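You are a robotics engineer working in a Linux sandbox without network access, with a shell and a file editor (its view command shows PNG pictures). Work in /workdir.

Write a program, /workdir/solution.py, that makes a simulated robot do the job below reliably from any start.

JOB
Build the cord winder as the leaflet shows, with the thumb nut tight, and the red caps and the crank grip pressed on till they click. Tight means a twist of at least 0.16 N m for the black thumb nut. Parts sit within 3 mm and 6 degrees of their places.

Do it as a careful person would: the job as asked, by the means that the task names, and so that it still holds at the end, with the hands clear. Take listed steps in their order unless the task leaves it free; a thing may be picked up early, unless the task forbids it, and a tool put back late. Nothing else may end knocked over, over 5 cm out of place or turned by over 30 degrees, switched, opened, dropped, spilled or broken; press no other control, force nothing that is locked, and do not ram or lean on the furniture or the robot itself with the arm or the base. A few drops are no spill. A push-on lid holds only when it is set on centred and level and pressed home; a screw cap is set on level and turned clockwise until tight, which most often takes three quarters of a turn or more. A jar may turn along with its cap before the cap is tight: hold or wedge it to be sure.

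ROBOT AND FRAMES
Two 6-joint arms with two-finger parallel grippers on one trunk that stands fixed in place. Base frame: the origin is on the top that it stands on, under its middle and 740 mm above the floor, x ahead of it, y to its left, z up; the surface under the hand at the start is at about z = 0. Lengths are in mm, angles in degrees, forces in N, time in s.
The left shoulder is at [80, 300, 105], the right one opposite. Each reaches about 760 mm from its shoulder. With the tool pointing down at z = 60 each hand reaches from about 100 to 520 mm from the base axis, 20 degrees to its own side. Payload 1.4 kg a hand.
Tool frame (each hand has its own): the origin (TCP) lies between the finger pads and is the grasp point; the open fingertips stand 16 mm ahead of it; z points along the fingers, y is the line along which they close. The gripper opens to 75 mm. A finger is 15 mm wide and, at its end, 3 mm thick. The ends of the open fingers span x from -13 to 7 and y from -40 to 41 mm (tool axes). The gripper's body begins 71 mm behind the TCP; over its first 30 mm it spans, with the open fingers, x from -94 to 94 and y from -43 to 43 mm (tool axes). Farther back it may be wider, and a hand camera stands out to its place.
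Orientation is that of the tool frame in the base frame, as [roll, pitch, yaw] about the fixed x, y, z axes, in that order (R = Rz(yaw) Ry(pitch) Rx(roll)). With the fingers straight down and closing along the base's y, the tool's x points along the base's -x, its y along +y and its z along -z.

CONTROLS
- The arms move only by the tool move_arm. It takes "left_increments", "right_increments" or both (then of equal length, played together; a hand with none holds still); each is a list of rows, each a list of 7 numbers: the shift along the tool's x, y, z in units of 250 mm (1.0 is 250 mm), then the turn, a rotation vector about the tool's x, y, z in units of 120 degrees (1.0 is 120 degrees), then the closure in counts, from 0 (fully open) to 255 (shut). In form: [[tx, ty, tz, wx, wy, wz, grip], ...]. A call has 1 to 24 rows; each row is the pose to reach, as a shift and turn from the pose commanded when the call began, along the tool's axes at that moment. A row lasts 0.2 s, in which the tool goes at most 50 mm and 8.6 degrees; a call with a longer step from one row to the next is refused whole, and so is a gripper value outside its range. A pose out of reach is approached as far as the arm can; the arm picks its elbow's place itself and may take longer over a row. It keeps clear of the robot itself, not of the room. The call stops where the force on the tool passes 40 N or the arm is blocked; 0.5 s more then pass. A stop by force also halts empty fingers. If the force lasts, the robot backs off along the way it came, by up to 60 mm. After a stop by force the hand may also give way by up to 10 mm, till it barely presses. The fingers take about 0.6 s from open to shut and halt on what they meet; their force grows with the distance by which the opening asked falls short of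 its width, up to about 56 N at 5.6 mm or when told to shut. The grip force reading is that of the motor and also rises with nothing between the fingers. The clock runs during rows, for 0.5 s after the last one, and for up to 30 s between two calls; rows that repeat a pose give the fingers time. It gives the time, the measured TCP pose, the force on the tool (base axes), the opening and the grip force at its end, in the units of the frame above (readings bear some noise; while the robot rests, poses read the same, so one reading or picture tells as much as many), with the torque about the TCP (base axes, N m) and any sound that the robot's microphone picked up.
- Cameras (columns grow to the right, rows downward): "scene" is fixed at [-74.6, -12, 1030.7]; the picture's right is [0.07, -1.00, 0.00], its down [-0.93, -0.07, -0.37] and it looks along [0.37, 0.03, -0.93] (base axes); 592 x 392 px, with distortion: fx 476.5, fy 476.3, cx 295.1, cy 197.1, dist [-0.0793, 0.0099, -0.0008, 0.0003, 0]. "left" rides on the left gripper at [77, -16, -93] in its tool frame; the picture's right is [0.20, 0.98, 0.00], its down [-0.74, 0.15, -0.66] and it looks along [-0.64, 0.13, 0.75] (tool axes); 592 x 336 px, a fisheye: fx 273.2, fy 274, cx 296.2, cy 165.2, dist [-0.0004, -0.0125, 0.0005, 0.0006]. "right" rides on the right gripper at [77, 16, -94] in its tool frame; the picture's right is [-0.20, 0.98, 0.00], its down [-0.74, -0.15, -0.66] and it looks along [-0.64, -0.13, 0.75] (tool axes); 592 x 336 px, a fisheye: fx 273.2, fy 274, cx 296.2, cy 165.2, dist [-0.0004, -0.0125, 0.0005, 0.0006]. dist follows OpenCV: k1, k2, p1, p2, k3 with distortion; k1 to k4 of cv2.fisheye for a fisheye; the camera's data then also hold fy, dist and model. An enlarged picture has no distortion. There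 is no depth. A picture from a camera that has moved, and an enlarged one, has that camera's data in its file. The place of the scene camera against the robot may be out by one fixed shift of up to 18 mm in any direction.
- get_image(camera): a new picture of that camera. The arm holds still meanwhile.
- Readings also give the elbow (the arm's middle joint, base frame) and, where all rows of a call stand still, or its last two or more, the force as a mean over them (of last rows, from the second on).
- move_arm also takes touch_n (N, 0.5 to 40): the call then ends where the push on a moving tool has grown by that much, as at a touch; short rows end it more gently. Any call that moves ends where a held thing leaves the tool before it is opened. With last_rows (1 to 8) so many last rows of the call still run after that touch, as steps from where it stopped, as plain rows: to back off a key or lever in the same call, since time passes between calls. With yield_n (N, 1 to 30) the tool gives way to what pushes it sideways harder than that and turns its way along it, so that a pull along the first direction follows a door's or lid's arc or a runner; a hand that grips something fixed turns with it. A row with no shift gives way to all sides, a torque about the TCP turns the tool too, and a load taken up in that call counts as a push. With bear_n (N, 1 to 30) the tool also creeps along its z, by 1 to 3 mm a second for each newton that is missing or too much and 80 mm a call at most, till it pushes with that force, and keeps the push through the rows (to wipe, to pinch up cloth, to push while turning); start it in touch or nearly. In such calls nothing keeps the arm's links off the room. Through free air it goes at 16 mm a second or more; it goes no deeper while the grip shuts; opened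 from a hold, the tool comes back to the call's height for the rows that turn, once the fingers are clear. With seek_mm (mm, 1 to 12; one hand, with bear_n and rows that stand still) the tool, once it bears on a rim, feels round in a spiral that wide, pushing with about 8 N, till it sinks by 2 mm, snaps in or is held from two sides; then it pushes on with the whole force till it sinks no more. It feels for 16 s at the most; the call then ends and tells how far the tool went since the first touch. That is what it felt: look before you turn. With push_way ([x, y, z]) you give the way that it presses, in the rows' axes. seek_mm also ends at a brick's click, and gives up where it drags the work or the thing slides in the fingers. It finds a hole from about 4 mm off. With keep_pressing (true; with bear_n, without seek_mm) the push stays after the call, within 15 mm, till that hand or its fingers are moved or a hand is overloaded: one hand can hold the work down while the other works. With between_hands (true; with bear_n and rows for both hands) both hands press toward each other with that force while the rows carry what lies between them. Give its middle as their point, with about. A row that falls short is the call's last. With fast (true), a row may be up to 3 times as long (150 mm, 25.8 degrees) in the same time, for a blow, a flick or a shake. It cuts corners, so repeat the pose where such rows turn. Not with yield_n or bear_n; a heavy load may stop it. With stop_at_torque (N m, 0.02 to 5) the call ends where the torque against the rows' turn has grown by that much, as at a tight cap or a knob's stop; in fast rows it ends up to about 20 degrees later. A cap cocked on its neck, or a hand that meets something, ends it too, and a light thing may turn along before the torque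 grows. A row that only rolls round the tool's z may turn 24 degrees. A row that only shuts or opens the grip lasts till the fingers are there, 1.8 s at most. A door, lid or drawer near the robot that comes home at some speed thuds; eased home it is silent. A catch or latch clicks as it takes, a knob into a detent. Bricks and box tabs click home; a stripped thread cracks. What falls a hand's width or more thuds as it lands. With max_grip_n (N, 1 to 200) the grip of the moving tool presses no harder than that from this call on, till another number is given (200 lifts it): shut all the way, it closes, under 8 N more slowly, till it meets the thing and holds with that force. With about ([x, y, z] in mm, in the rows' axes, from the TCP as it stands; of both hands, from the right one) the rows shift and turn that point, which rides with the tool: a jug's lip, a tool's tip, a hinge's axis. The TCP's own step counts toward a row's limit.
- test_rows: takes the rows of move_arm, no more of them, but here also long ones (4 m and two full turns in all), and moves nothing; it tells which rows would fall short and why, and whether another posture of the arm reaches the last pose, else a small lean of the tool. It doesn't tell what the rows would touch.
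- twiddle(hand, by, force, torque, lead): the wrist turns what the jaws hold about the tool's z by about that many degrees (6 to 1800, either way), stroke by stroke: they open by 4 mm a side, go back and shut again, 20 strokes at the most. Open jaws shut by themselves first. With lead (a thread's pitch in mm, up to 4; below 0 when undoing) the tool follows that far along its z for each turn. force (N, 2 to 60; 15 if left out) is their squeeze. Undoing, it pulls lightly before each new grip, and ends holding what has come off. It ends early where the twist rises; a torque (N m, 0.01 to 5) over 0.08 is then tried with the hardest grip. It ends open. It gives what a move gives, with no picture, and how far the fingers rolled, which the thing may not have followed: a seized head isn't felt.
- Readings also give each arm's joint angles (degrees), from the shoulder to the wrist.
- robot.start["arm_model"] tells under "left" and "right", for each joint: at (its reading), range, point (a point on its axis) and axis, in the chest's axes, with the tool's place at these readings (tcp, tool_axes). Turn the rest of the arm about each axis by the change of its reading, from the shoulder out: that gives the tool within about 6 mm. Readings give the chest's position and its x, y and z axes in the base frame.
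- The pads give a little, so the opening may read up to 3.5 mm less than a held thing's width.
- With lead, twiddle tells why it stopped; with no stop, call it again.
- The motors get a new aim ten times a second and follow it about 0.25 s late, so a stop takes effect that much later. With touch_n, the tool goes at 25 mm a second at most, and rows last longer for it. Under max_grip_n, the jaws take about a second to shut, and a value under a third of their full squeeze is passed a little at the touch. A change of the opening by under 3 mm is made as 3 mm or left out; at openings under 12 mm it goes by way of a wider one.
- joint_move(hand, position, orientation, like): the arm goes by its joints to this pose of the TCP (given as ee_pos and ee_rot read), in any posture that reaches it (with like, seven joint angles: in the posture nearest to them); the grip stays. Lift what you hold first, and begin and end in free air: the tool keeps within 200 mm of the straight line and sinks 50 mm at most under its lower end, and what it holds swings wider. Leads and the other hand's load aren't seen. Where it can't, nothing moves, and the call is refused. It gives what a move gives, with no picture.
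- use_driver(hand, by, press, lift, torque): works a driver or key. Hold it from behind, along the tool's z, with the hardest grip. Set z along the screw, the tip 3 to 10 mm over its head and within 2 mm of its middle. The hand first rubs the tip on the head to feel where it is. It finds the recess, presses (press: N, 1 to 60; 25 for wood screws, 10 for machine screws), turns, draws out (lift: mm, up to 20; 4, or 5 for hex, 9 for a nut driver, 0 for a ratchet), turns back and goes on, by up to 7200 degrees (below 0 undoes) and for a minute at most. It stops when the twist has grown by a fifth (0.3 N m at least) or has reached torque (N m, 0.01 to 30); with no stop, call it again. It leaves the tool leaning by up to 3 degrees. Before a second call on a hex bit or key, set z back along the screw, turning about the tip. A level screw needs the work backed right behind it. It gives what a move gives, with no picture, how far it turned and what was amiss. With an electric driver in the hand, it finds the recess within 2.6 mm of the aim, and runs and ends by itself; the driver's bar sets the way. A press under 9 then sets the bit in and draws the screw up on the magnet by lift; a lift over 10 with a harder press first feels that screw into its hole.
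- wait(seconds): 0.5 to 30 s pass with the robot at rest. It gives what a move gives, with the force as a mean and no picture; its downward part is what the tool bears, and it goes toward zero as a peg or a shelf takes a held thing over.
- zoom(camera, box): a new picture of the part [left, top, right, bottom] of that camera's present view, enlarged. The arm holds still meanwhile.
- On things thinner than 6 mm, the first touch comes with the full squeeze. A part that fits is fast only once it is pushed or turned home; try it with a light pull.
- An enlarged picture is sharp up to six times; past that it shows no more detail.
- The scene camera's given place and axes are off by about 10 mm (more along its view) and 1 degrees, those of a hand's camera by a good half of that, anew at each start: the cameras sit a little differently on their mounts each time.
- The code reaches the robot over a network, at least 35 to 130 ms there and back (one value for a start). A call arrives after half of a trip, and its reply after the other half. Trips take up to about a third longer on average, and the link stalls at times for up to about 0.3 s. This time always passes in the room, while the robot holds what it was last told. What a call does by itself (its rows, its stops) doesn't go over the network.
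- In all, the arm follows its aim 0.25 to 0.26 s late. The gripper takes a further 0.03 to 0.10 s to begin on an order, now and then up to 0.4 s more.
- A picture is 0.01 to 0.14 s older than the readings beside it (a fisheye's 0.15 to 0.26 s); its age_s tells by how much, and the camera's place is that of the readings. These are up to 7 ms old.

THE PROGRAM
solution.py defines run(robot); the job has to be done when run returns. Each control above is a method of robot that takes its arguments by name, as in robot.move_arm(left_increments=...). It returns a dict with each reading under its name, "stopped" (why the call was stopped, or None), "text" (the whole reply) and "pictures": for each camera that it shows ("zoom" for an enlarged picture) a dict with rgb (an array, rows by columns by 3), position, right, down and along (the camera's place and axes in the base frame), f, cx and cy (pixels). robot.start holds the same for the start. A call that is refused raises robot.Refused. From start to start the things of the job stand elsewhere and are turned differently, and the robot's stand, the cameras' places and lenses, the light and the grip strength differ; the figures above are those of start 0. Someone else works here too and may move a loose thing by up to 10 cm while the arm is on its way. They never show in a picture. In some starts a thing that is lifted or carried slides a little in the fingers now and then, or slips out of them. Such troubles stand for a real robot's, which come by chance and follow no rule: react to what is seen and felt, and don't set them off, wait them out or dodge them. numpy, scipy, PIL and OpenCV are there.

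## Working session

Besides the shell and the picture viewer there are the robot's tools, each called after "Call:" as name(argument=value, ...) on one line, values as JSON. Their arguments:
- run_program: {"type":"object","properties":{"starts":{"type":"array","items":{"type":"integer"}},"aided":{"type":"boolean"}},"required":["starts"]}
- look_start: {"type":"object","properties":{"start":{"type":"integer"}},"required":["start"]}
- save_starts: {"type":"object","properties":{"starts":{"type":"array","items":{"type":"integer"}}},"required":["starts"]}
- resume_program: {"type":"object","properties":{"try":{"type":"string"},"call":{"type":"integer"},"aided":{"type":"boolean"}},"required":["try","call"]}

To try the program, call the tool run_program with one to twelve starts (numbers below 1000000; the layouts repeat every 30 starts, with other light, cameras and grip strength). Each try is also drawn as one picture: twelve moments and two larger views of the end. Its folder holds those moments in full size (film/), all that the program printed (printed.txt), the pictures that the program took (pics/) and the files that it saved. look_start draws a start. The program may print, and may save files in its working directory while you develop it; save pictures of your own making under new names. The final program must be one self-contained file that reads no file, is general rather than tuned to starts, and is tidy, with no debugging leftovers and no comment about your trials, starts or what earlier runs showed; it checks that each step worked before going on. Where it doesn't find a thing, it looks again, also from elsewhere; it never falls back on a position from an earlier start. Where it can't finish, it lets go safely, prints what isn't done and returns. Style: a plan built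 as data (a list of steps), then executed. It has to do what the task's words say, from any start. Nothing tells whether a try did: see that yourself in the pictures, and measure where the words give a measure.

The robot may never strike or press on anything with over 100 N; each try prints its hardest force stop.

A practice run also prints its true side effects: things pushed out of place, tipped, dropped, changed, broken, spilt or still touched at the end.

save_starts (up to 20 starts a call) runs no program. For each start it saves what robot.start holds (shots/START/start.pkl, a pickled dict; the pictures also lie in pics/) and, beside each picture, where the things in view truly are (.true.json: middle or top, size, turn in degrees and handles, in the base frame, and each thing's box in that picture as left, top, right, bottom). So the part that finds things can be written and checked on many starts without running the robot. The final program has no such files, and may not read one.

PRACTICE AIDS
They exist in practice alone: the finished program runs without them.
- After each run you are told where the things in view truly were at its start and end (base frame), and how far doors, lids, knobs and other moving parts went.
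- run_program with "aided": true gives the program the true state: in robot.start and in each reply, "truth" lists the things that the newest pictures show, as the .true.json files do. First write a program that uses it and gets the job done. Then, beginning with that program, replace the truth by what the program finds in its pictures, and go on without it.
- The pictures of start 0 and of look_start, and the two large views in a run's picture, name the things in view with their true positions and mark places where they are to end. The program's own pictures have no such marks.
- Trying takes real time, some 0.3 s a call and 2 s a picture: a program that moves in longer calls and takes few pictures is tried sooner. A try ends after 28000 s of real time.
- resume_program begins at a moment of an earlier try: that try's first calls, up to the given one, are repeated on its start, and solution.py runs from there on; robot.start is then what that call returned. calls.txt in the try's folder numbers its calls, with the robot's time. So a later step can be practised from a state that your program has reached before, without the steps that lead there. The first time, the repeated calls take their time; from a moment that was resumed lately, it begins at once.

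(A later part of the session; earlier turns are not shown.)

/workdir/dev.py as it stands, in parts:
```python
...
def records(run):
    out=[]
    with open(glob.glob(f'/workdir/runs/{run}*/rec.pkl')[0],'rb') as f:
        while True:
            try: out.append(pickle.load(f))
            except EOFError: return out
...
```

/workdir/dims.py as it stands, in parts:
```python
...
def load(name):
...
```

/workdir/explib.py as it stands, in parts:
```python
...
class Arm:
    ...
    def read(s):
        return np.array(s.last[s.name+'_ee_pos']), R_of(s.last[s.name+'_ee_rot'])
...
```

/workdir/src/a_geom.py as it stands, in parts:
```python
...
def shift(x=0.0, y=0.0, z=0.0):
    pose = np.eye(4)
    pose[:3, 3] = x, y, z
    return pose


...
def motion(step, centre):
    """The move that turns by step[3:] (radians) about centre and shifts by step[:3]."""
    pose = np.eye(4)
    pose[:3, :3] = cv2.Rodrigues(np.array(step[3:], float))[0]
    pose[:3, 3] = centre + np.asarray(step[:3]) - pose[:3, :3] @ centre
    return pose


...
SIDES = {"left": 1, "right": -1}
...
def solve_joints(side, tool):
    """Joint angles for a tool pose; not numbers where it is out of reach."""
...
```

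```bash
cd /workdir && cat > jl.py <<'E'
exec(open('/workdir/dev.py').read())
def jointlog(run,state=None):
    R=records(run); out=[]
    def pose(r,h):
        T=shift(*r[h+'_ee_pos']); T[:3,:3]=Rotation.from_euler('xyz',r[h+'_ee_rot'],degrees=True).as_matrix(); return T
    if state: S=pickle.load(open(state,'rb')); aim={h:d['aim'] for h,d in zip(SIDES,S['arms'])}; n0=S['n']
    else: aim={h:pose(R[0][2],h) for h in SIDES}; n0=0
    for n,(name,kw,r) in enumerate(R):
        if name!='move_arm': continue
        for h in SIDES:
            if h+'_increments' in kw:
                rows=np.array(kw[h+'_increments']); P=[aim[h]@motion(np.r_[x[:3]*250,np.radians(x[3:6]*120)],np.zeros(3)) for x in rows]
                out.append(dict(n=n+n0,h=h,cmd=np.array([solve_joints(SIDES[h],p) for p in [aim[h]]+P]),q=solve_joints(SIDES[h],pose(r,h)),grip=rows[-1,6],F=r[h+'_force'],stop=r['stopped'],t=r['t'],qr=np.array(r[h+'_joint angles'])[[0,1,3,4,5,6]]))
                aim[h]=pose(r,h) if r['stopped'] else P[-1]
    return out
if __name__=='__main__':
    L=jointlog(sys.argv[1],sys.argv[2] if sys.argv[2]!='-' else None); last={}
    for e in L:
        if int(sys.argv[3])<=e['n']<=int(sys.argv[4]) and e['h'] in last:
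            f=lambda a:' '.join('%5.1f'%x if abs(x)>9.9 else '%5.2f'%x for x in a)
            print(e['n'],e['h'][0],len(e['cmd'])-1,'dcmd',f(e['cmd'][-1]-e['cmd'][0]),'| dq',f(e['q']-last[e['h']]),'| cmd-q',f(e['cmd'][-1]-e['q']),'| q',e['q'].round().astype(int))
        last[e['h']]=e['q']
E
python3 jl.py 014 runs/012_start0/state_04.pkl 197 340
```

```text
198 r 15 dcmd -71.8 -31.5  35.4  7.59 -0.05  1.05 | dq -71.6 -31.0  34.9  7.53  0.25  1.15 | cmd-q -0.20  0.03  0.01  0.14 -0.18 -0.30 | q [-25 -10 102  79  88   1]
200 l 12 dcmd  47.0 -27.5  39.3 -18.9 -12.5 -31.6 | dq  48.0 -26.9  37.3 -17.9 -11.9 -29.8 | cmd-q -0.53 -0.11  0.93 -0.88 -0.45 -1.22 | q [ 22 -37 138  58  77 -35]
202 l 5 dcmd  2.46  4.34  6.38 -10.3  1.34  2.79 | dq  1.99  3.91  6.66 -10.6  0.63  1.63 | cmd-q -0.06  0.31  0.65 -0.59  0.25 -0.06 | q [ 24 -33 145  47  78 -33]
204 l 3 dcmd  1.08  1.96  2.70 -4.91  0.32  1.08 | dq  0.47  0.65  1.11 -1.88  0.20  0.55 | cmd-q  0.55  1.62  2.25 -3.62  0.37  0.47 | q [ 25 -32 146  45  78 -32]
205 l 2 dcmd  0.23  0.46  0.60 -0.60 -0.11  0.20 | dq  0.00  0.00  0.00  0.00  0.00  0.00 | cmd-q  0.78  2.08  2.85 -4.22  0.27  0.67 | q [ 25 -32 146  45  78 -32]
206 l 2 dcmd  0.09  0.46  0.60 -0.60  0.02  0.08 | dq  0.00  0.00  0.00  0.00  0.00  0.00 | cmd-q  0.87  2.55  3.45 -4.82  0.29  0.75 | q [ 25 -32 146  45  78 -32]
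207 l 2 dcmd  0.00  0.00  0.00  0.00  0.00  0.00 | dq -0.01  0.20 -0.08  0.07  0.07 -0.14 | cmd-q  0.87  2.34  3.53 -4.89  0.22  0.89 | q [ 25 -32 146  45  78 -33]
208 l 6 dcmd -0.81 -2.18 -7.44  9.48 -0.28 -1.01 | dq -0.68 -0.46 -6.11  8.15 -0.01 -0.70 | cmd-q  0.74  0.62  2.21 -3.56 -0.05  0.58 | q [ 24 -32 140  54  78 -33]
210 l 17 dcmd  24.2  55.4 -80.8  22.4  9.54  28.4 | dq  24.8  57.1 -84.0  23.2  9.72  28.7 | cmd-q  0.11 -1.08  5.41 -4.42 -0.23  0.31 | q [49 25 56 77 88 -5]
213 l 4 dcmd -0.10 -2.97  7.70 -6.03 -0.64 -0.20 | dq -0.07 -2.22  7.68 -5.25 -0.07  0.02 | cmd-q  0.08 -1.84  5.44 -5.20 -0.80  0.09 | q [49 22 64 71 88 -4]
215 l 2 dcmd  0.44 -0.34 -0.03 -0.04  1.74  2.88 | dq  0.15 -0.61  0.56 -0.51  0.98  2.18 | cmd-q  0.37 -1.57  4.86 -4.73 -0.04  0.79 | q [49 22 64 71 89 -2]
217 l 2 dcmd  0.26 -0.80  0.87 -0.60  0.11  0.28 | dq  0.20 -0.76  0.51 -0.26  0.08  0.47 | cmd-q  0.43 -1.61  5.21 -5.07 -0.00  0.60 | q [49 21 65 71 89 -2]
219 l 2 dcmd  0.16 -0.53  0.68 -0.46  0.23 -0.00 | dq  0.46 -0.55  0.84 -0.51  0.62  0.06 | cmd-q  0.13 -1.58  5.05 -5.02 -0.39  0.54 | q [50 21 66 70 90 -2]
221 l 4 dcmd -0.34 -0.89  3.02 -2.37 -0.57  0.04 | dq -0.28 -1.26  3.72 -2.75 -0.36  0.11 | cmd-q  0.07 -1.21  4.35 -4.65 -0.60  0.47 | q [49 19 69 67 89 -2]
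222 l 4 dcmd  0.18 -0.37  1.91 -1.54  0.35 -0.10 | dq  0.09 -0.38  1.92 -1.55  0.20 -0.01 | cmd-q  0.16 -1.20  4.35 -4.64 -0.45  0.39 | q [49 19 71 66 89 -2]
223 l 24 dcmd  0.04 -1.05  16.3 -14.9 -0.07  0.06 | dq  0.07 -2.40  17.8 -16.4  0.34  0.17 | cmd-q  0.13  0.14  2.89 -3.14 -0.86  0.27 | q [50 17 89 50 90 -2]
224 l 3 dcmd  0.00  0.12  1.11 -1.13 -0.01  0.01 | dq -0.05 -0.03  1.24 -1.31 -0.08  0.05 | cmd-q  0.18  0.28  2.76 -2.96 -0.79  0.23 | q [49 16 90 48 90 -1]
226 l 2 dcmd  0.00 -0.00  0.00 -0.00  0.00 -0.00 | dq  0.05 -0.31 -0.06  0.36  0.08 -0.04 | cmd-q  0.13  0.59  2.82 -3.32 -0.87  0.28 | q [50 16 90 49 90 -2]
227 l 13 dcmd -0.13  4.38 -29.5  25.3 -0.13 -0.17 | dq -0.02  4.81 -31.3  25.5 -0.12 -0.19 | cmd-q  0.02  0.16  4.54 -3.49 -0.88  0.29 | q [50 21 59 74 90 -2]
229 l 2 dcmd  0.00  0.00  0.00  0.00  0.00  0.00 | dq -0.03  0.04 -0.08  0.04 -0.11 -0.03 | cmd-q  0.05  0.12  4.62 -3.53 -0.76  0.32 | q [49 21 59 74 89 -2]
230 l 11 dcmd -45.3 -36.8  66.4 -28.4 -1.19 -3.05 | dq -45.5 -37.4  67.3 -27.8 -1.89 -3.03 | cmd-q  0.28  0.75  3.73 -4.10 -0.06  0.30 | q [  4 -16 126  46  88  -5]
232 l 5 dcmd  0.75  5.65  3.65 -8.25  0.96  0.91 | dq  0.42  4.28  3.98 -8.09  0.41  0.65 | cmd-q  0.61  2.13  3.40 -4.26  0.49  0.56 | q [  4 -12 130  38  88  -4]
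234 l 3 dcmd  0.32  2.85  1.30 -3.96  0.14  0.19 | dq  0.28  2.50  1.51 -4.02  0.11  0.26 | cmd-q  0.64  2.48  3.18 -4.19  0.52  0.49 | q [  5 -10 132  34  88  -4]
235 l 2 dcmd  0.00  0.60 -0.93  0.49  0.05 -0.27 | dq  0.01  0.72  0.08 -0.11  0.11 -0.10 | cmd-q  0.63  2.36  2.17 -3.60  0.45  0.32 | q [  5  -9 132  34  88  -4]
236 l 2 dcmd  0.02  0.32 -0.38  0.16 -0.03  0.10 | dq  0.15  0.12 -0.34  0.12  0.01  0.05 | cmd-q  0.51  2.56  2.12 -3.56  0.41  0.37 | q [  5  -9 131  34  88  -4]
237 l 2 dcmd  0.00 -0.00  0.00  0.00  0.00  0.00 | dq -0.11  0.00 -0.03  0.02 -0.00 -0.01 | cmd-q  0.62  2.56  2.15 -3.58  0.42  0.38 | q [  5  -9 131  34  88  -4]
238 l 5 dcmd -0.32 -2.98 -4.25  6.17 -0.42 -0.06 | dq -0.28 -1.42 -4.55  5.79 -0.28 -0.16 | cmd-q  0.58  0.99  2.46 -3.20  0.27  0.48 | q [  4 -10 127  40  88  -4]
240 l 16 dcmd  39.0  19.5 -30.3  10.2 -1.06 -0.91 | dq  39.0  18.5 -29.5  9.85 -0.41 -0.66 | cmd-q  0.54  2.02  1.68 -2.81 -0.38  0.23 | q [43  8 97 50 88 -5]
243 l 5 dcmd  0.23  0.98  3.29 -3.48  0.41  0.70 | dq  0.19  0.79  2.16 -2.56  0.21  0.16 | cmd-q  0.58  2.20  2.81 -3.73 -0.17  0.77 | q [44  9 99 47 88 -5]
245 l 2 dcmd -0.40  0.88 -1.82  1.50 -0.56 -0.37 | dq -0.22  1.20 -0.96  0.88 -0.22 -0.06 | cmd-q  0.40  1.88  1.95 -3.12 -0.51  0.46 | q [43 10 98 48 88 -5]
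247 l 2 dcmd -0.02  0.65 -0.72  0.23  0.27 -0.26 | dq -0.01  0.57 -0.75  0.08 -0.05 -0.10 | cmd-q  0.39  1.96  1.98 -2.97 -0.19  0.30 | q [43 11 98 48 87 -5]
249 l 2 dcmd -0.13 -1.38  1.23 -0.02 -0.26  0.03 | dq  0.05  0.02 -0.11  0.29  0.04  0.04 | cmd-q  0.21  0.56  3.32 -3.28 -0.49  0.28 | q [44 11 98 48 87 -5]
251 l 5 dcmd  0.03  0.95  1.02 -1.68 -0.07  0.03 | dq -0.02 -0.03  1.71 -1.58  0.04  0.07 | cmd-q  0.25  1.55  2.63 -3.38 -0.60  0.24 | q [43 11 99 47 88 -5]
252 l 4 dcmd  0.04  0.47  1.18 -1.34 -0.03 -0.04 | dq -0.03  0.10  0.91 -1.10 -0.12 -0.02 | cmd-q  0.32  1.93  2.90 -3.62 -0.51  0.23 | q [ 43  11 100  46  87  -5]
253 l 3 dcmd  0.05  0.25  1.05 -1.23  0.15  0.06 | dq  0.01  0.15  1.08 -1.23  0.00  0.01 | cmd-q  0.36  2.03  2.87 -3.62 -0.36  0.27 | q [ 43  11 101  45  87  -5]
255 l 2 dcmd  0.00 -0.00 -0.00  0.00  0.00  0.00 | dq  0.04 -0.03 -0.01 -0.01  0.61  0.04 | cmd-q  0.32  2.05  2.88 -3.61 -0.98  0.24 | q [ 44  11 101  45  88  -5]
256 l 6 dcmd -0.17 -1.26 -8.55  9.02 -0.18 -0.17 | dq -0.18  0.03 -7.88  8.20 -0.54 -0.18 | cmd-q  0.33  0.77  2.21 -2.78 -0.62  0.25 | q [43 11 93 53 87 -5]
258 l 2 dcmd -0.00 -0.00  0.00 -0.00  0.00 -0.00 | dq  0.12  0.01 -0.03  0.01  0.11  0.02 | cmd-q  0.20  0.76  2.24 -2.79 -0.72  0.23 | q [43 11 93 53 88 -5]
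259 l 10 dcmd -28.9 -8.58  18.1 -9.04  1.03  0.45 | dq -29.2 -9.47  16.5 -7.68  0.37  0.08 | cmd-q  0.57  1.65  3.82 -4.15 -0.07  0.60 | q [ 14   2 110  45  88  -5]
261 l 5 dcmd  0.30  3.96  3.61 -7.46  0.10  0.34 | dq  0.21  3.36  4.11 -7.48  0.12  0.29 | cmd-q  0.66  2.25  3.32 -4.13 -0.09  0.65 | q [ 14   5 114  38  88  -4]
263 l 3 dcmd  0.24  2.28  1.18 -3.40  0.02  0.22 | dq  0.25  2.15  1.23 -3.38 -0.00  0.23 | cmd-q  0.65  2.38  3.27 -4.15 -0.07  0.64 | q [ 15   7 115  34  88  -4]
264 l 2 dcmd -0.10  0.16 -0.47 -0.03  0.00 -0.23 | dq -0.09  0.32  0.10 -0.12  0.03 -0.00 | cmd-q  0.63  2.23  2.70 -4.06 -0.09  0.41 | q [ 15   7 115  34  88  -4]
265 l 2 dcmd  0.08 -0.24 -0.17  0.12 -0.03 -0.00 | dq -0.02  0.03 -0.08 -0.33 -0.14 -0.01 | cmd-q  0.74  1.96  2.61 -3.60  0.02  0.42 | q [ 15   8 115  34  88  -4]
266 l 2 dcmd -0.00  0.00  0.00 -0.00 -0.00 -0.00 | dq  0.05 -0.03  0.03 -0.01  0.08 -0.05 | cmd-q  0.69  1.99  2.58 -3.59 -0.06  0.47 | q [ 15   7 115  34  88  -4]
267 l 5 dcmd -0.26 -2.15 -4.32  5.92 -0.05 -0.10 | dq -0.19 -1.05 -3.95  5.40 -0.07 -0.00 | cmd-q  0.62  0.89  2.20 -3.08 -0.05  0.37 | q [ 14   6 111  39  88  -4]
269 l 21 dcmd  37.3  1.05 -12.2  10.2 -0.24 -0.32 | dq  37.6  0.94 -13.1  11.0 -0.08 -0.39 | cmd-q  0.27  0.99  3.18 -3.87 -0.21  0.45 | q [52  7 98 50 88 -5]
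272 l 5 dcmd -0.43  3.32  0.10 -0.47 -0.79 -0.29 | dq -0.21  2.03  0.65 -0.76 -0.25 -0.07 | cmd-q  0.04  2.28  2.63 -3.59 -0.74  0.24 | q [52  9 99 49 88 -5]
274 l 2 dcmd -0.12  0.31 -0.88  0.74 -0.08 -0.10 | dq -0.07  0.50 -0.14  0.25 -0.08 -0.09 | cmd-q -0.00  2.09  1.88 -3.10 -0.75  0.23 | q [52 10 99 50 88 -5]
276 l 2 dcmd -0.13 -0.94  0.18 -0.58 -0.10 -0.06 | dq  0.03 -0.02 -0.19 -0.10  0.09  0.04 | cmd-q -0.17  1.17  2.25 -3.58 -0.94  0.13 | q [52 10 98 50 88 -5]
278 l 2 dcmd -0.03  0.90 -0.57  0.87 -0.01 -0.05 | dq -0.25  0.05 -0.19  0.36 -0.26  0.04 | cmd-q  0.05  2.03  1.86 -3.06 -0.68  0.04 | q [52 10 98 50 87 -5]
280 l 5 dcmd  0.17 -0.20  2.77 -2.75  0.09  0.11 | dq -0.11  0.17  1.16 -1.62 -0.07 -0.09 | cmd-q  0.33  1.65  3.47 -4.19 -0.52  0.24 | q [51 10 99 48 87 -5]
281 l 3 dcmd  0.10  0.15  1.18 -1.34  0.09  0.13 | dq  0.15  0.02  1.88 -1.91  0.16  0.14 | cmd-q  0.28  1.78  2.78 -3.63 -0.58  0.23 | q [ 52  10 101  46  88  -5]
282 l 4 dcmd -0.06  0.43  1.05 -1.23 -0.17 -0.10 | dq  0.05 -0.40  0.81 -0.92  0.14 -0.02 | cmd-q  0.17  2.62  3.02 -3.94 -0.90  0.15 | q [ 52  10 102  45  88  -5]
284 l 2 dcmd -0.00 -0.00  0.00 -0.00 -0.00 -0.00 | dq -0.06 -0.06  0.07 -0.05 -0.67 -0.15 | cmd-q  0.23  2.68  2.95 -3.89 -0.23  0.30 | q [ 52  10 102  45  87  -5]
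285 l 6 dcmd -0.14 -0.83 -8.54  9.03  0.39 -0.03 | dq -0.14  0.16 -7.53  7.54  0.36 -0.14 | cmd-q  0.23  1.69  1.94 -2.39 -0.20  0.41 | q [51 10 95 53 87 -5]
287 l 2 dcmd  0.00 -0.00  0.00  0.00  0.00  0.00 | dq -0.00  0.15 -0.31  0.26  0.01 -0.00 | cmd-q  0.23  1.54  2.25 -2.65 -0.21  0.42 | q [51 10 94 53 87 -5]
288 l 11 dcmd -27.8 -0.74  8.99 -8.82  0.42  0.43 | dq -28.0 -0.69  8.17 -8.10  0.20  0.37 | cmd-q  0.42  1.50  3.07 -3.37  0.01  0.47 | q [ 23   9 103  45  88  -5]
290 l 5 dcmd  0.34  3.51  3.59 -7.08  0.33  0.36 | dq  0.33  2.70  3.69 -6.53  0.36  0.40 | cmd-q  0.43  2.30  2.97 -3.92 -0.02  0.43 | q [ 24  12 106  39  88  -4]
292 l 3 dcmd  0.30  2.82  0.39 -3.28 -0.03  0.21 | dq  0.30  2.62  0.70 -3.32  0.06  0.36 | cmd-q  0.43  2.51  2.67 -3.88 -0.11  0.28 | q [ 24  15 107  35  88  -4]
293 l 2 dcmd -0.18  0.16 -0.84 -0.10 -0.06 -0.40 | dq -0.21  0.44 -0.18 -0.34 -0.17 -0.38 | cmd-q  0.47  2.23  2.00 -3.64  0.00  0.26 | q [ 24  15 107  35  88  -4]
294 l 2 dcmd  0.00  0.00  0.00  0.00  0.00 -0.00 | dq  0.12 -0.01  0.04 -0.44  0.22  0.12 | cmd-q  0.35  2.24  1.96 -3.20 -0.22  0.13 | q [ 24  15 107  34  88  -4]
295 l 4 dcmd -0.10 -2.22 -3.94  5.60 -0.04  0.12 | dq -0.23 -0.93 -3.96  5.59 -0.06 -0.05 | cmd-q  0.48  0.95  1.98 -3.19 -0.19  0.30 | q [ 24  14 103  40  88  -4]
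297 l 24 dcmd  32.2  5.97 -20.3  16.4 -1.19 -0.50 | dq  32.5  6.80 -21.6  16.8 -0.84 -0.27 | cmd-q  0.18  0.12  3.24 -3.50 -0.54  0.07 | q [56 21 81 57 87 -4]
300 l 6 dcmd -0.51  2.91  1.13 -1.39 -0.91 -0.53 | dq -0.50  1.28  1.40 -1.20 -0.59 -0.89 | cmd-q  0.17  1.75  2.97 -3.69 -0.86  0.42 | q [56 22 83 56 87 -5]
302 l 3 dcmd  0.95 -5.80  7.36 -6.94  1.94  0.85 | dq  0.61 -4.84  7.59 -6.90  1.44  0.62 | cmd-q  0.51  0.80  2.74 -3.72 -0.36  0.65 | q [56 17 90 49 88 -5]
304 l 2 dcmd  0.49 -1.04  1.23 -1.11  0.57  0.28 | dq  0.34 -0.66  0.78 -0.74  0.27  0.06 | cmd-q  0.67  0.42  3.19 -4.09 -0.05  0.88 | q [57 17 91 48 88 -5]
306 l 2 dcmd -0.22  0.46 -1.38  0.84 -0.81  0.01 | dq -0.02 -0.14  0.06 -0.08 -0.52 -0.01 | cmd-q  0.47  1.01  1.75 -3.16 -0.33  0.91 | q [57 17 91 48 88 -5]
308 l 7 dcmd -0.04  0.80  2.20 -2.02  0.38  0.05 | dq  0.04  0.04  1.53 -2.00  0.41  0.33 | cmd-q  0.38  1.77  2.42 -3.18 -0.37  0.63 | q [57 17 93 46 88 -4]
309 l 4 dcmd  0.00  0.15  1.17 -1.32 -0.48 -0.28 | dq  0.00  0.06  0.84 -0.98 -0.21  0.00 | cmd-q  0.38  1.86  2.75 -3.53 -0.64  0.35 | q [57 17 93 45 88 -4]
310 l 3 dcmd  0.02  0.16  1.04 -1.21  0.26  0.02 | dq  0.13  0.06  1.00 -1.07  0.21  0.03 | cmd-q  0.27  1.96  2.80 -3.66 -0.60  0.34 | q [57 17 94 44 88 -4]
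312 l 2 dcmd  0.00  0.00  0.00 -0.00  0.00  0.00 | dq  0.00 -0.07  0.09 -0.12 -0.01  0.01 | cmd-q  0.27  2.04  2.71 -3.54 -0.59  0.33 | q [57 17 95 44 88 -4]
313 l 6 dcmd -0.17 -0.88 -8.54  8.96 -0.19 -0.14 | dq -0.14  0.06 -8.21  8.26 -0.15 -0.13 | cmd-q  0.24  1.10  2.38 -2.84 -0.63  0.33 | q [57 17 86 52 88 -4]
315 l 2 dcmd -0.00  0.00 -0.00  0.00  0.00 -0.00 | dq -0.04  0.02 -0.24  0.32 -0.11 -0.04 | cmd-q  0.28  1.07  2.61 -3.17 -0.52  0.37 | q [57 17 86 52 88 -4]
316 l 20 dcmd -48.7 -0.85  9.14 -6.22  0.43  0.14 | dq -48.8 -0.47  8.01 -5.53  0.02  0.08 | cmd-q  0.40  0.70  3.75 -3.85 -0.10  0.43 | q [ 8 16 94 47 88 -4]
318 l 5 dcmd  0.40  3.43  2.78 -6.13  0.39  0.39 | dq  0.08  2.04  3.64 -6.59  0.03  0.01 | cmd-q  0.72  2.09  2.88 -3.39  0.26  0.81 | q [ 8 18 98 40 88 -4]
320 l 3 dcmd  0.17  2.13  0.87 -2.76  0.13  0.23 | dq  0.24  2.08  0.90 -2.69  0.14  0.48 | cmd-q  0.65  2.14  2.85 -3.45  0.26  0.56 | q [ 8 20 99 38 88 -4]
321 l 2 dcmd -0.08  0.19 -0.84  0.53  0.04 -0.44 | dq -0.01  0.24 -0.09  0.34  0.13 -0.02 | cmd-q  0.57  2.09  2.10 -3.26  0.17  0.14 | q [ 8 21 99 38 88 -4]
322 l 2 dcmd  0.02  0.01  0.05 -0.44 -0.10 -0.00 | dq -0.02  0.32 -0.70 -0.12  0.02 -0.09 | cmd-q  0.61  1.78  2.85 -3.59  0.06  0.23 | q [ 8 21 98 38 88 -4]
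323 l 2 dcmd  0.00 -0.00  0.00 -0.00  0.00 -0.00 | dq  0.01  0.02 -0.03 -0.09 -0.04 -0.08 | cmd-q  0.60  1.75  2.89 -3.50  0.10  0.31 | q [ 8 21 98 38 88 -4]
324 l 5 dcmd -0.19 -1.83 -4.77  5.91 -0.35  0.06 | dq -0.08 -0.45 -4.27  5.43 -0.24  0.00 | cmd-q  0.49  0.37  2.38 -3.02 -0.01  0.37 | q [ 8 20 94 43 88 -4]
326 l 24 dcmd  44.4  8.83 -24.3  16.0 -8.03 -20.1 | dq  44.7  9.78 -25.7  16.9 -7.37 -20.0 | cmd-q  0.21 -0.58  3.78 -3.93 -0.67  0.28 | q [ 53  30  68  60  81 -24]
329 l 4 dcmd  0.15 -2.55  7.66 -6.80 -0.17  0.19 | dq  0.08 -3.30  8.23 -7.12 -0.08  0.21 | cmd-q  0.27  0.17  3.21 -3.61 -0.77  0.27 | q [ 53  27  76  53  80 -24]
331 l 3 dcmd  0.70  6.00 -10.1  9.42  1.91 -0.13 | dq  0.56  4.56 -9.14  8.51  1.64 -0.20 | cmd-q  0.42  1.61  2.29 -2.70 -0.50  0.34 | q [ 53  32  67  61  82 -24]
333 l 2 dcmd -0.32 -1.39  2.06 -1.58 -0.96  0.23 | dq -0.10 -0.06  0.49 -0.54 -0.49  0.02 | cmd-q  0.19  0.29  3.86 -3.73 -0.97  0.54 | q [ 53  31  67  61  82 -24]
335 l 3 dcmd  0.32  3.93 -6.07  5.67  1.24 -0.11 | dq  0.08  3.31 -5.84  5.56  0.65 -0.01 | cmd-q  0.43  0.91  3.63 -3.63 -0.38  0.44 | q [ 53  35  62  66  82 -24]
337 l 4 dcmd -0.10 -2.90  6.23 -5.50 -0.89  0.13 | dq -0.03 -2.40  5.51 -4.95 -0.35  0.05 | cmd-q  0.36  0.41  4.35 -4.18 -0.92  0.51 | q [ 53  32  67  61  82 -24]
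338 l 4 dcmd  0.04  0.24  1.47 -1.41  0.22 -0.03 | dq -0.08 -1.00  1.84 -1.63  0.02 -0.05 | cmd-q  0.48  1.65  3.98 -3.96 -0.72  0.53 | q [ 53  31  69  60  82 -24]
339 l 5 dcmd  0.07  0.46  1.30 -1.27 -0.02  0.07 | dq  0.16 -0.46  0.97 -0.97  0.04  0.13 | cmd-q  0.39  2.56  4.30 -4.25 -0.78  0.47 | q [ 53  31  70  59  82 -24]
```

```bash
cd /workdir && ls -la && wc -l src/*.py && cat build.sh harness.py
```

```text
total 236
drwxr-xr-x 10 agent agent  4096 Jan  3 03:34 .
drwxr-xr-x 22 root  root   4096 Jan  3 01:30 ..
drwxr-xr-x  2 agent agent  4096 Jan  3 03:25 __pycache__
-rw-r--r--  1 agent agent  4439 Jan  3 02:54 ba.py
-rwxr-xr-x  1 agent agent   450 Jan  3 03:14 build.sh
-rw-r--r--  1 agent agent  2388 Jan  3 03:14 dev.py
-rw-r--r--  1 agent agent  6079 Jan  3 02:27 dims.py
-rw-r--r--  1 agent agent   623 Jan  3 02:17 exp_run.py
-rw-r--r--  1 agent agent  5365 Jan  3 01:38 explib.py
-rw-r--r--  1 agent agent  3697 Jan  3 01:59 fing1.py
-rw-r--r--  1 agent agent   655 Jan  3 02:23 fingdef.py
-rw-r--r--  1 agent agent  3660 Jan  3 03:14 harness.py
-rw-r--r--  1 agent agent  1483 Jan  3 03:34 jl.py
-rw-r--r--  1 agent agent  1218 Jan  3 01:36 kin.py
-rwxr-xr-x  1 agent agent   322 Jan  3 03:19 lg.sh
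-rw-r--r--  1 agent agent   532 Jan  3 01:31 mont.py
drwxr-xr-x  2 agent agent  4096 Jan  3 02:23 old
drwxr-xr-x  2 agent agent  4096 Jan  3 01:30 pics
-rw-r--r--  1 agent agent   815 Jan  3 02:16 plot.py
drwxr-xr-x 39 agent agent  4096 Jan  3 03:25 runs
drwxr-xr-x 12 agent agent  4096 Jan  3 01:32 shots
-rw-r--r--  1 agent agent  1233 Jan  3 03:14 show.py
-rw-r--r--  1 agent agent 84125 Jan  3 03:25 solution.py
drwxr-xr-x  2 agent agent  4096 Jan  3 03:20 src
drwxr-xr-x  3 agent agent  4096 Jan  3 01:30 start0
-rw-r--r--  1 agent agent   534 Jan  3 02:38 t1.py
-rw-r--r--  1 agent agent  1114 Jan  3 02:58 t2.py
-rw-r--r--  1 agent agent   355 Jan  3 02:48 t3.py
-rw-r--r--  1 agent agent   266 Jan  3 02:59 t4.py
-rw-r--r--  1 agent agent  1695 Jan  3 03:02 t5.py
-rw-r--r--  1 agent agent  3297 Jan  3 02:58 t6.py
drwxr-xr-x  2 agent agent  4096 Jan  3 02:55 tmp
-rw-r--r--  1 agent agent  5635 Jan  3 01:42 vis0.py
-rw-r--r--  1 agent agent   843 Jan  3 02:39 x1.py
-rw-r--r--  1 agent agent   393 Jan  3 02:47 x2.py
  231 src/a_geom.py
   82 src/b_shapes.py
  287 src/c_vision.py
  185 src/d_arm.py
  236 src/e_table.py
  133 src/f_survey.py
  300 src/g_work.py
 1454 total
#!/bin/bash
# [STOP=n] [FROM=runs/x/state_NN.pkl] build.sh [extra files...]: library + extras + harness
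cd /workdir && cat src/*.py "$@" harness.py > solution.py
echo "_STOP = ${STOP:-99}" >> solution.py
if [ -n "$FROM" ]; then echo "_STATE = '$(base64 -w0 $FROM)'" >> solution.py; python3 -c "import pickle;print('resume at call',pickle.load(open('$FROM','rb'))['n'])"; else echo "_STATE = None" >> solution.py; fi
python3 -m py_compile solution.py

# ---- dev harness
import pickle as _pk, time as _tm, traceback as _tb, sys as _sys, os as _os, base64 as _b64
np.set_printoptions(precision=2, suppress=True, linewidth=200)
class _Rec:
    def __init__(s, robot):
        s._r = robot; s.start = robot.start; s.Refused = robot.Refused; s.calls = []; s.truth = None; s.t = 0
        s.f = open('rec.pkl', 'wb'); _pk.dump(('start', {}, robot.start), s.f); s.n = 0; s.k = 0
    def __getattr__(s, name):
        def call(**kw):
            r = getattr(s._r, name)(**kw); s.n += 1; s.k = 0; s.t = r.get('t', s.t)
            q = dict(r)
            if q.get('pictures'):
                q['pictures'] = {k: {**p, 'rgb': cv2.imencode('.jpg', p['rgb'], [cv2.IMWRITE_JPEG_QUALITY, 97, cv2.IMWRITE_JPEG_SAMPLING_FACTOR, 0x111111])[1].tobytes()} for k, p in q['pictures'].items()}
            _pk.dump((name, kw, q), s.f); s.f.flush()
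            if r.get('truth'): s.truth = r['truth']
            return r
        return call
_out = open('out.txt', 'w'); REC = None; _fits = open('fits.pkl', 'wb')
def dbg(*a):
    print('[%d %.0f]' % (REC.n, REC.t) if REC else '', *a, file=_out, flush=True)
_fit = Fit.__init__
def _fit2(self, shots, *a, **k):
    _fit(self, shots, *a, **k)
    v = shots[0][0]
    _pk.dump((getattr(v, 'n', -1), self.outlines[0].pixels.astype(np.float32), self.matched[:len(self.outlines[0].pixels)]), _fits); _fits.flush()
Fit.__init__ = _fit2
_view = View.__init__
def _view2(self, *a, **k):
    _view(self, *a, **k); self.n = REC.n
View.__init__ = _view2
def _save(arms, table, index):
    A = [{k: v for k, v in a.__dict__.items() if k in ('aim', 'bias', 'grip', 'mount', 'grey', 'calibration', 'reply')} for a in arms]
    for d, a in zip(A, arms):
        d['lens'] = {**a.lens, 'rgb': a.lens['rgb'].shape}; d['reply'] = {k: v for k, v in a.reply.items() if k not in ('pictures', 'truth', 'arm_model')}
    S = dict(n=REC.n, index=index, arms=A, leaflet=table.leaflet.pose if table.leaflet else None, parts=[(KINDS.index(p.kind), p.pose, p.fitted) for p in table.parts])
    _pk.dump(S, open('state_%02d.pkl' % index, 'wb')); dbg('state', index, 'saved at call', REC.n)
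def _load(robot, S):
    arms = []; table = Table()
    for name, d in zip(SIDES, S['arms']):
        robot.start = {**d['reply'], 'pictures': {name: {**d['lens'], 'rgb': np.full(d['lens']['rgb'], 128, np.uint8)}}}
        a = Arm(robot, name); a.__dict__.update({k: v for k, v in d.items() if k != 'lens'}); a.set_mount(a.mount); a.set_calibration(a.calibration); arms.append(a)
    table.plate = Body(PLATE, np.eye(4)); table.leaflet = Body(LEAFLET, S['leaflet']) if S['leaflet'] is not None else None
    for k, pose, fitted in S['parts']:
        p = Part(KINDS[k], pose); p.fitted = fitted; table.parts.append(p)
    return arms, table
_PLAN = list(PLAN); _fit_part = fit_part
def fit_part(arms, table, step):
    _save(arms, table, _PLAN.index(step)); _ST[:] = arms, table
    if _PLAN.index(step) >= _STOP: raise _Stop()
    return _fit_part(arms, table, step)
class _Stop(BaseException): pass
_run = run; _ST = []
def run(robot):
    global REC
    REC = _Rec(robot); t = _tm.time()
    try:
        if _STATE:
            S = _pk.loads(_b64.b64decode(_STATE)); REC.n = S['n']; arms, table = _load(REC, S)
            if 'experiment' in globals(): experiment(arms, table)
            elif 'build' in globals(): build(arms, table, _PLAN[S['index']:])
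            else:
                for step in _PLAN[S['index']:]: fit_part(arms, table, step)
        else: _run(REC)
    except _Stop: pass
    except Exception:
        dbg(_tb.format_exc()); print(_tb.format_exc()[-300:])
    dbg('real time', _tm.time() - t)
```

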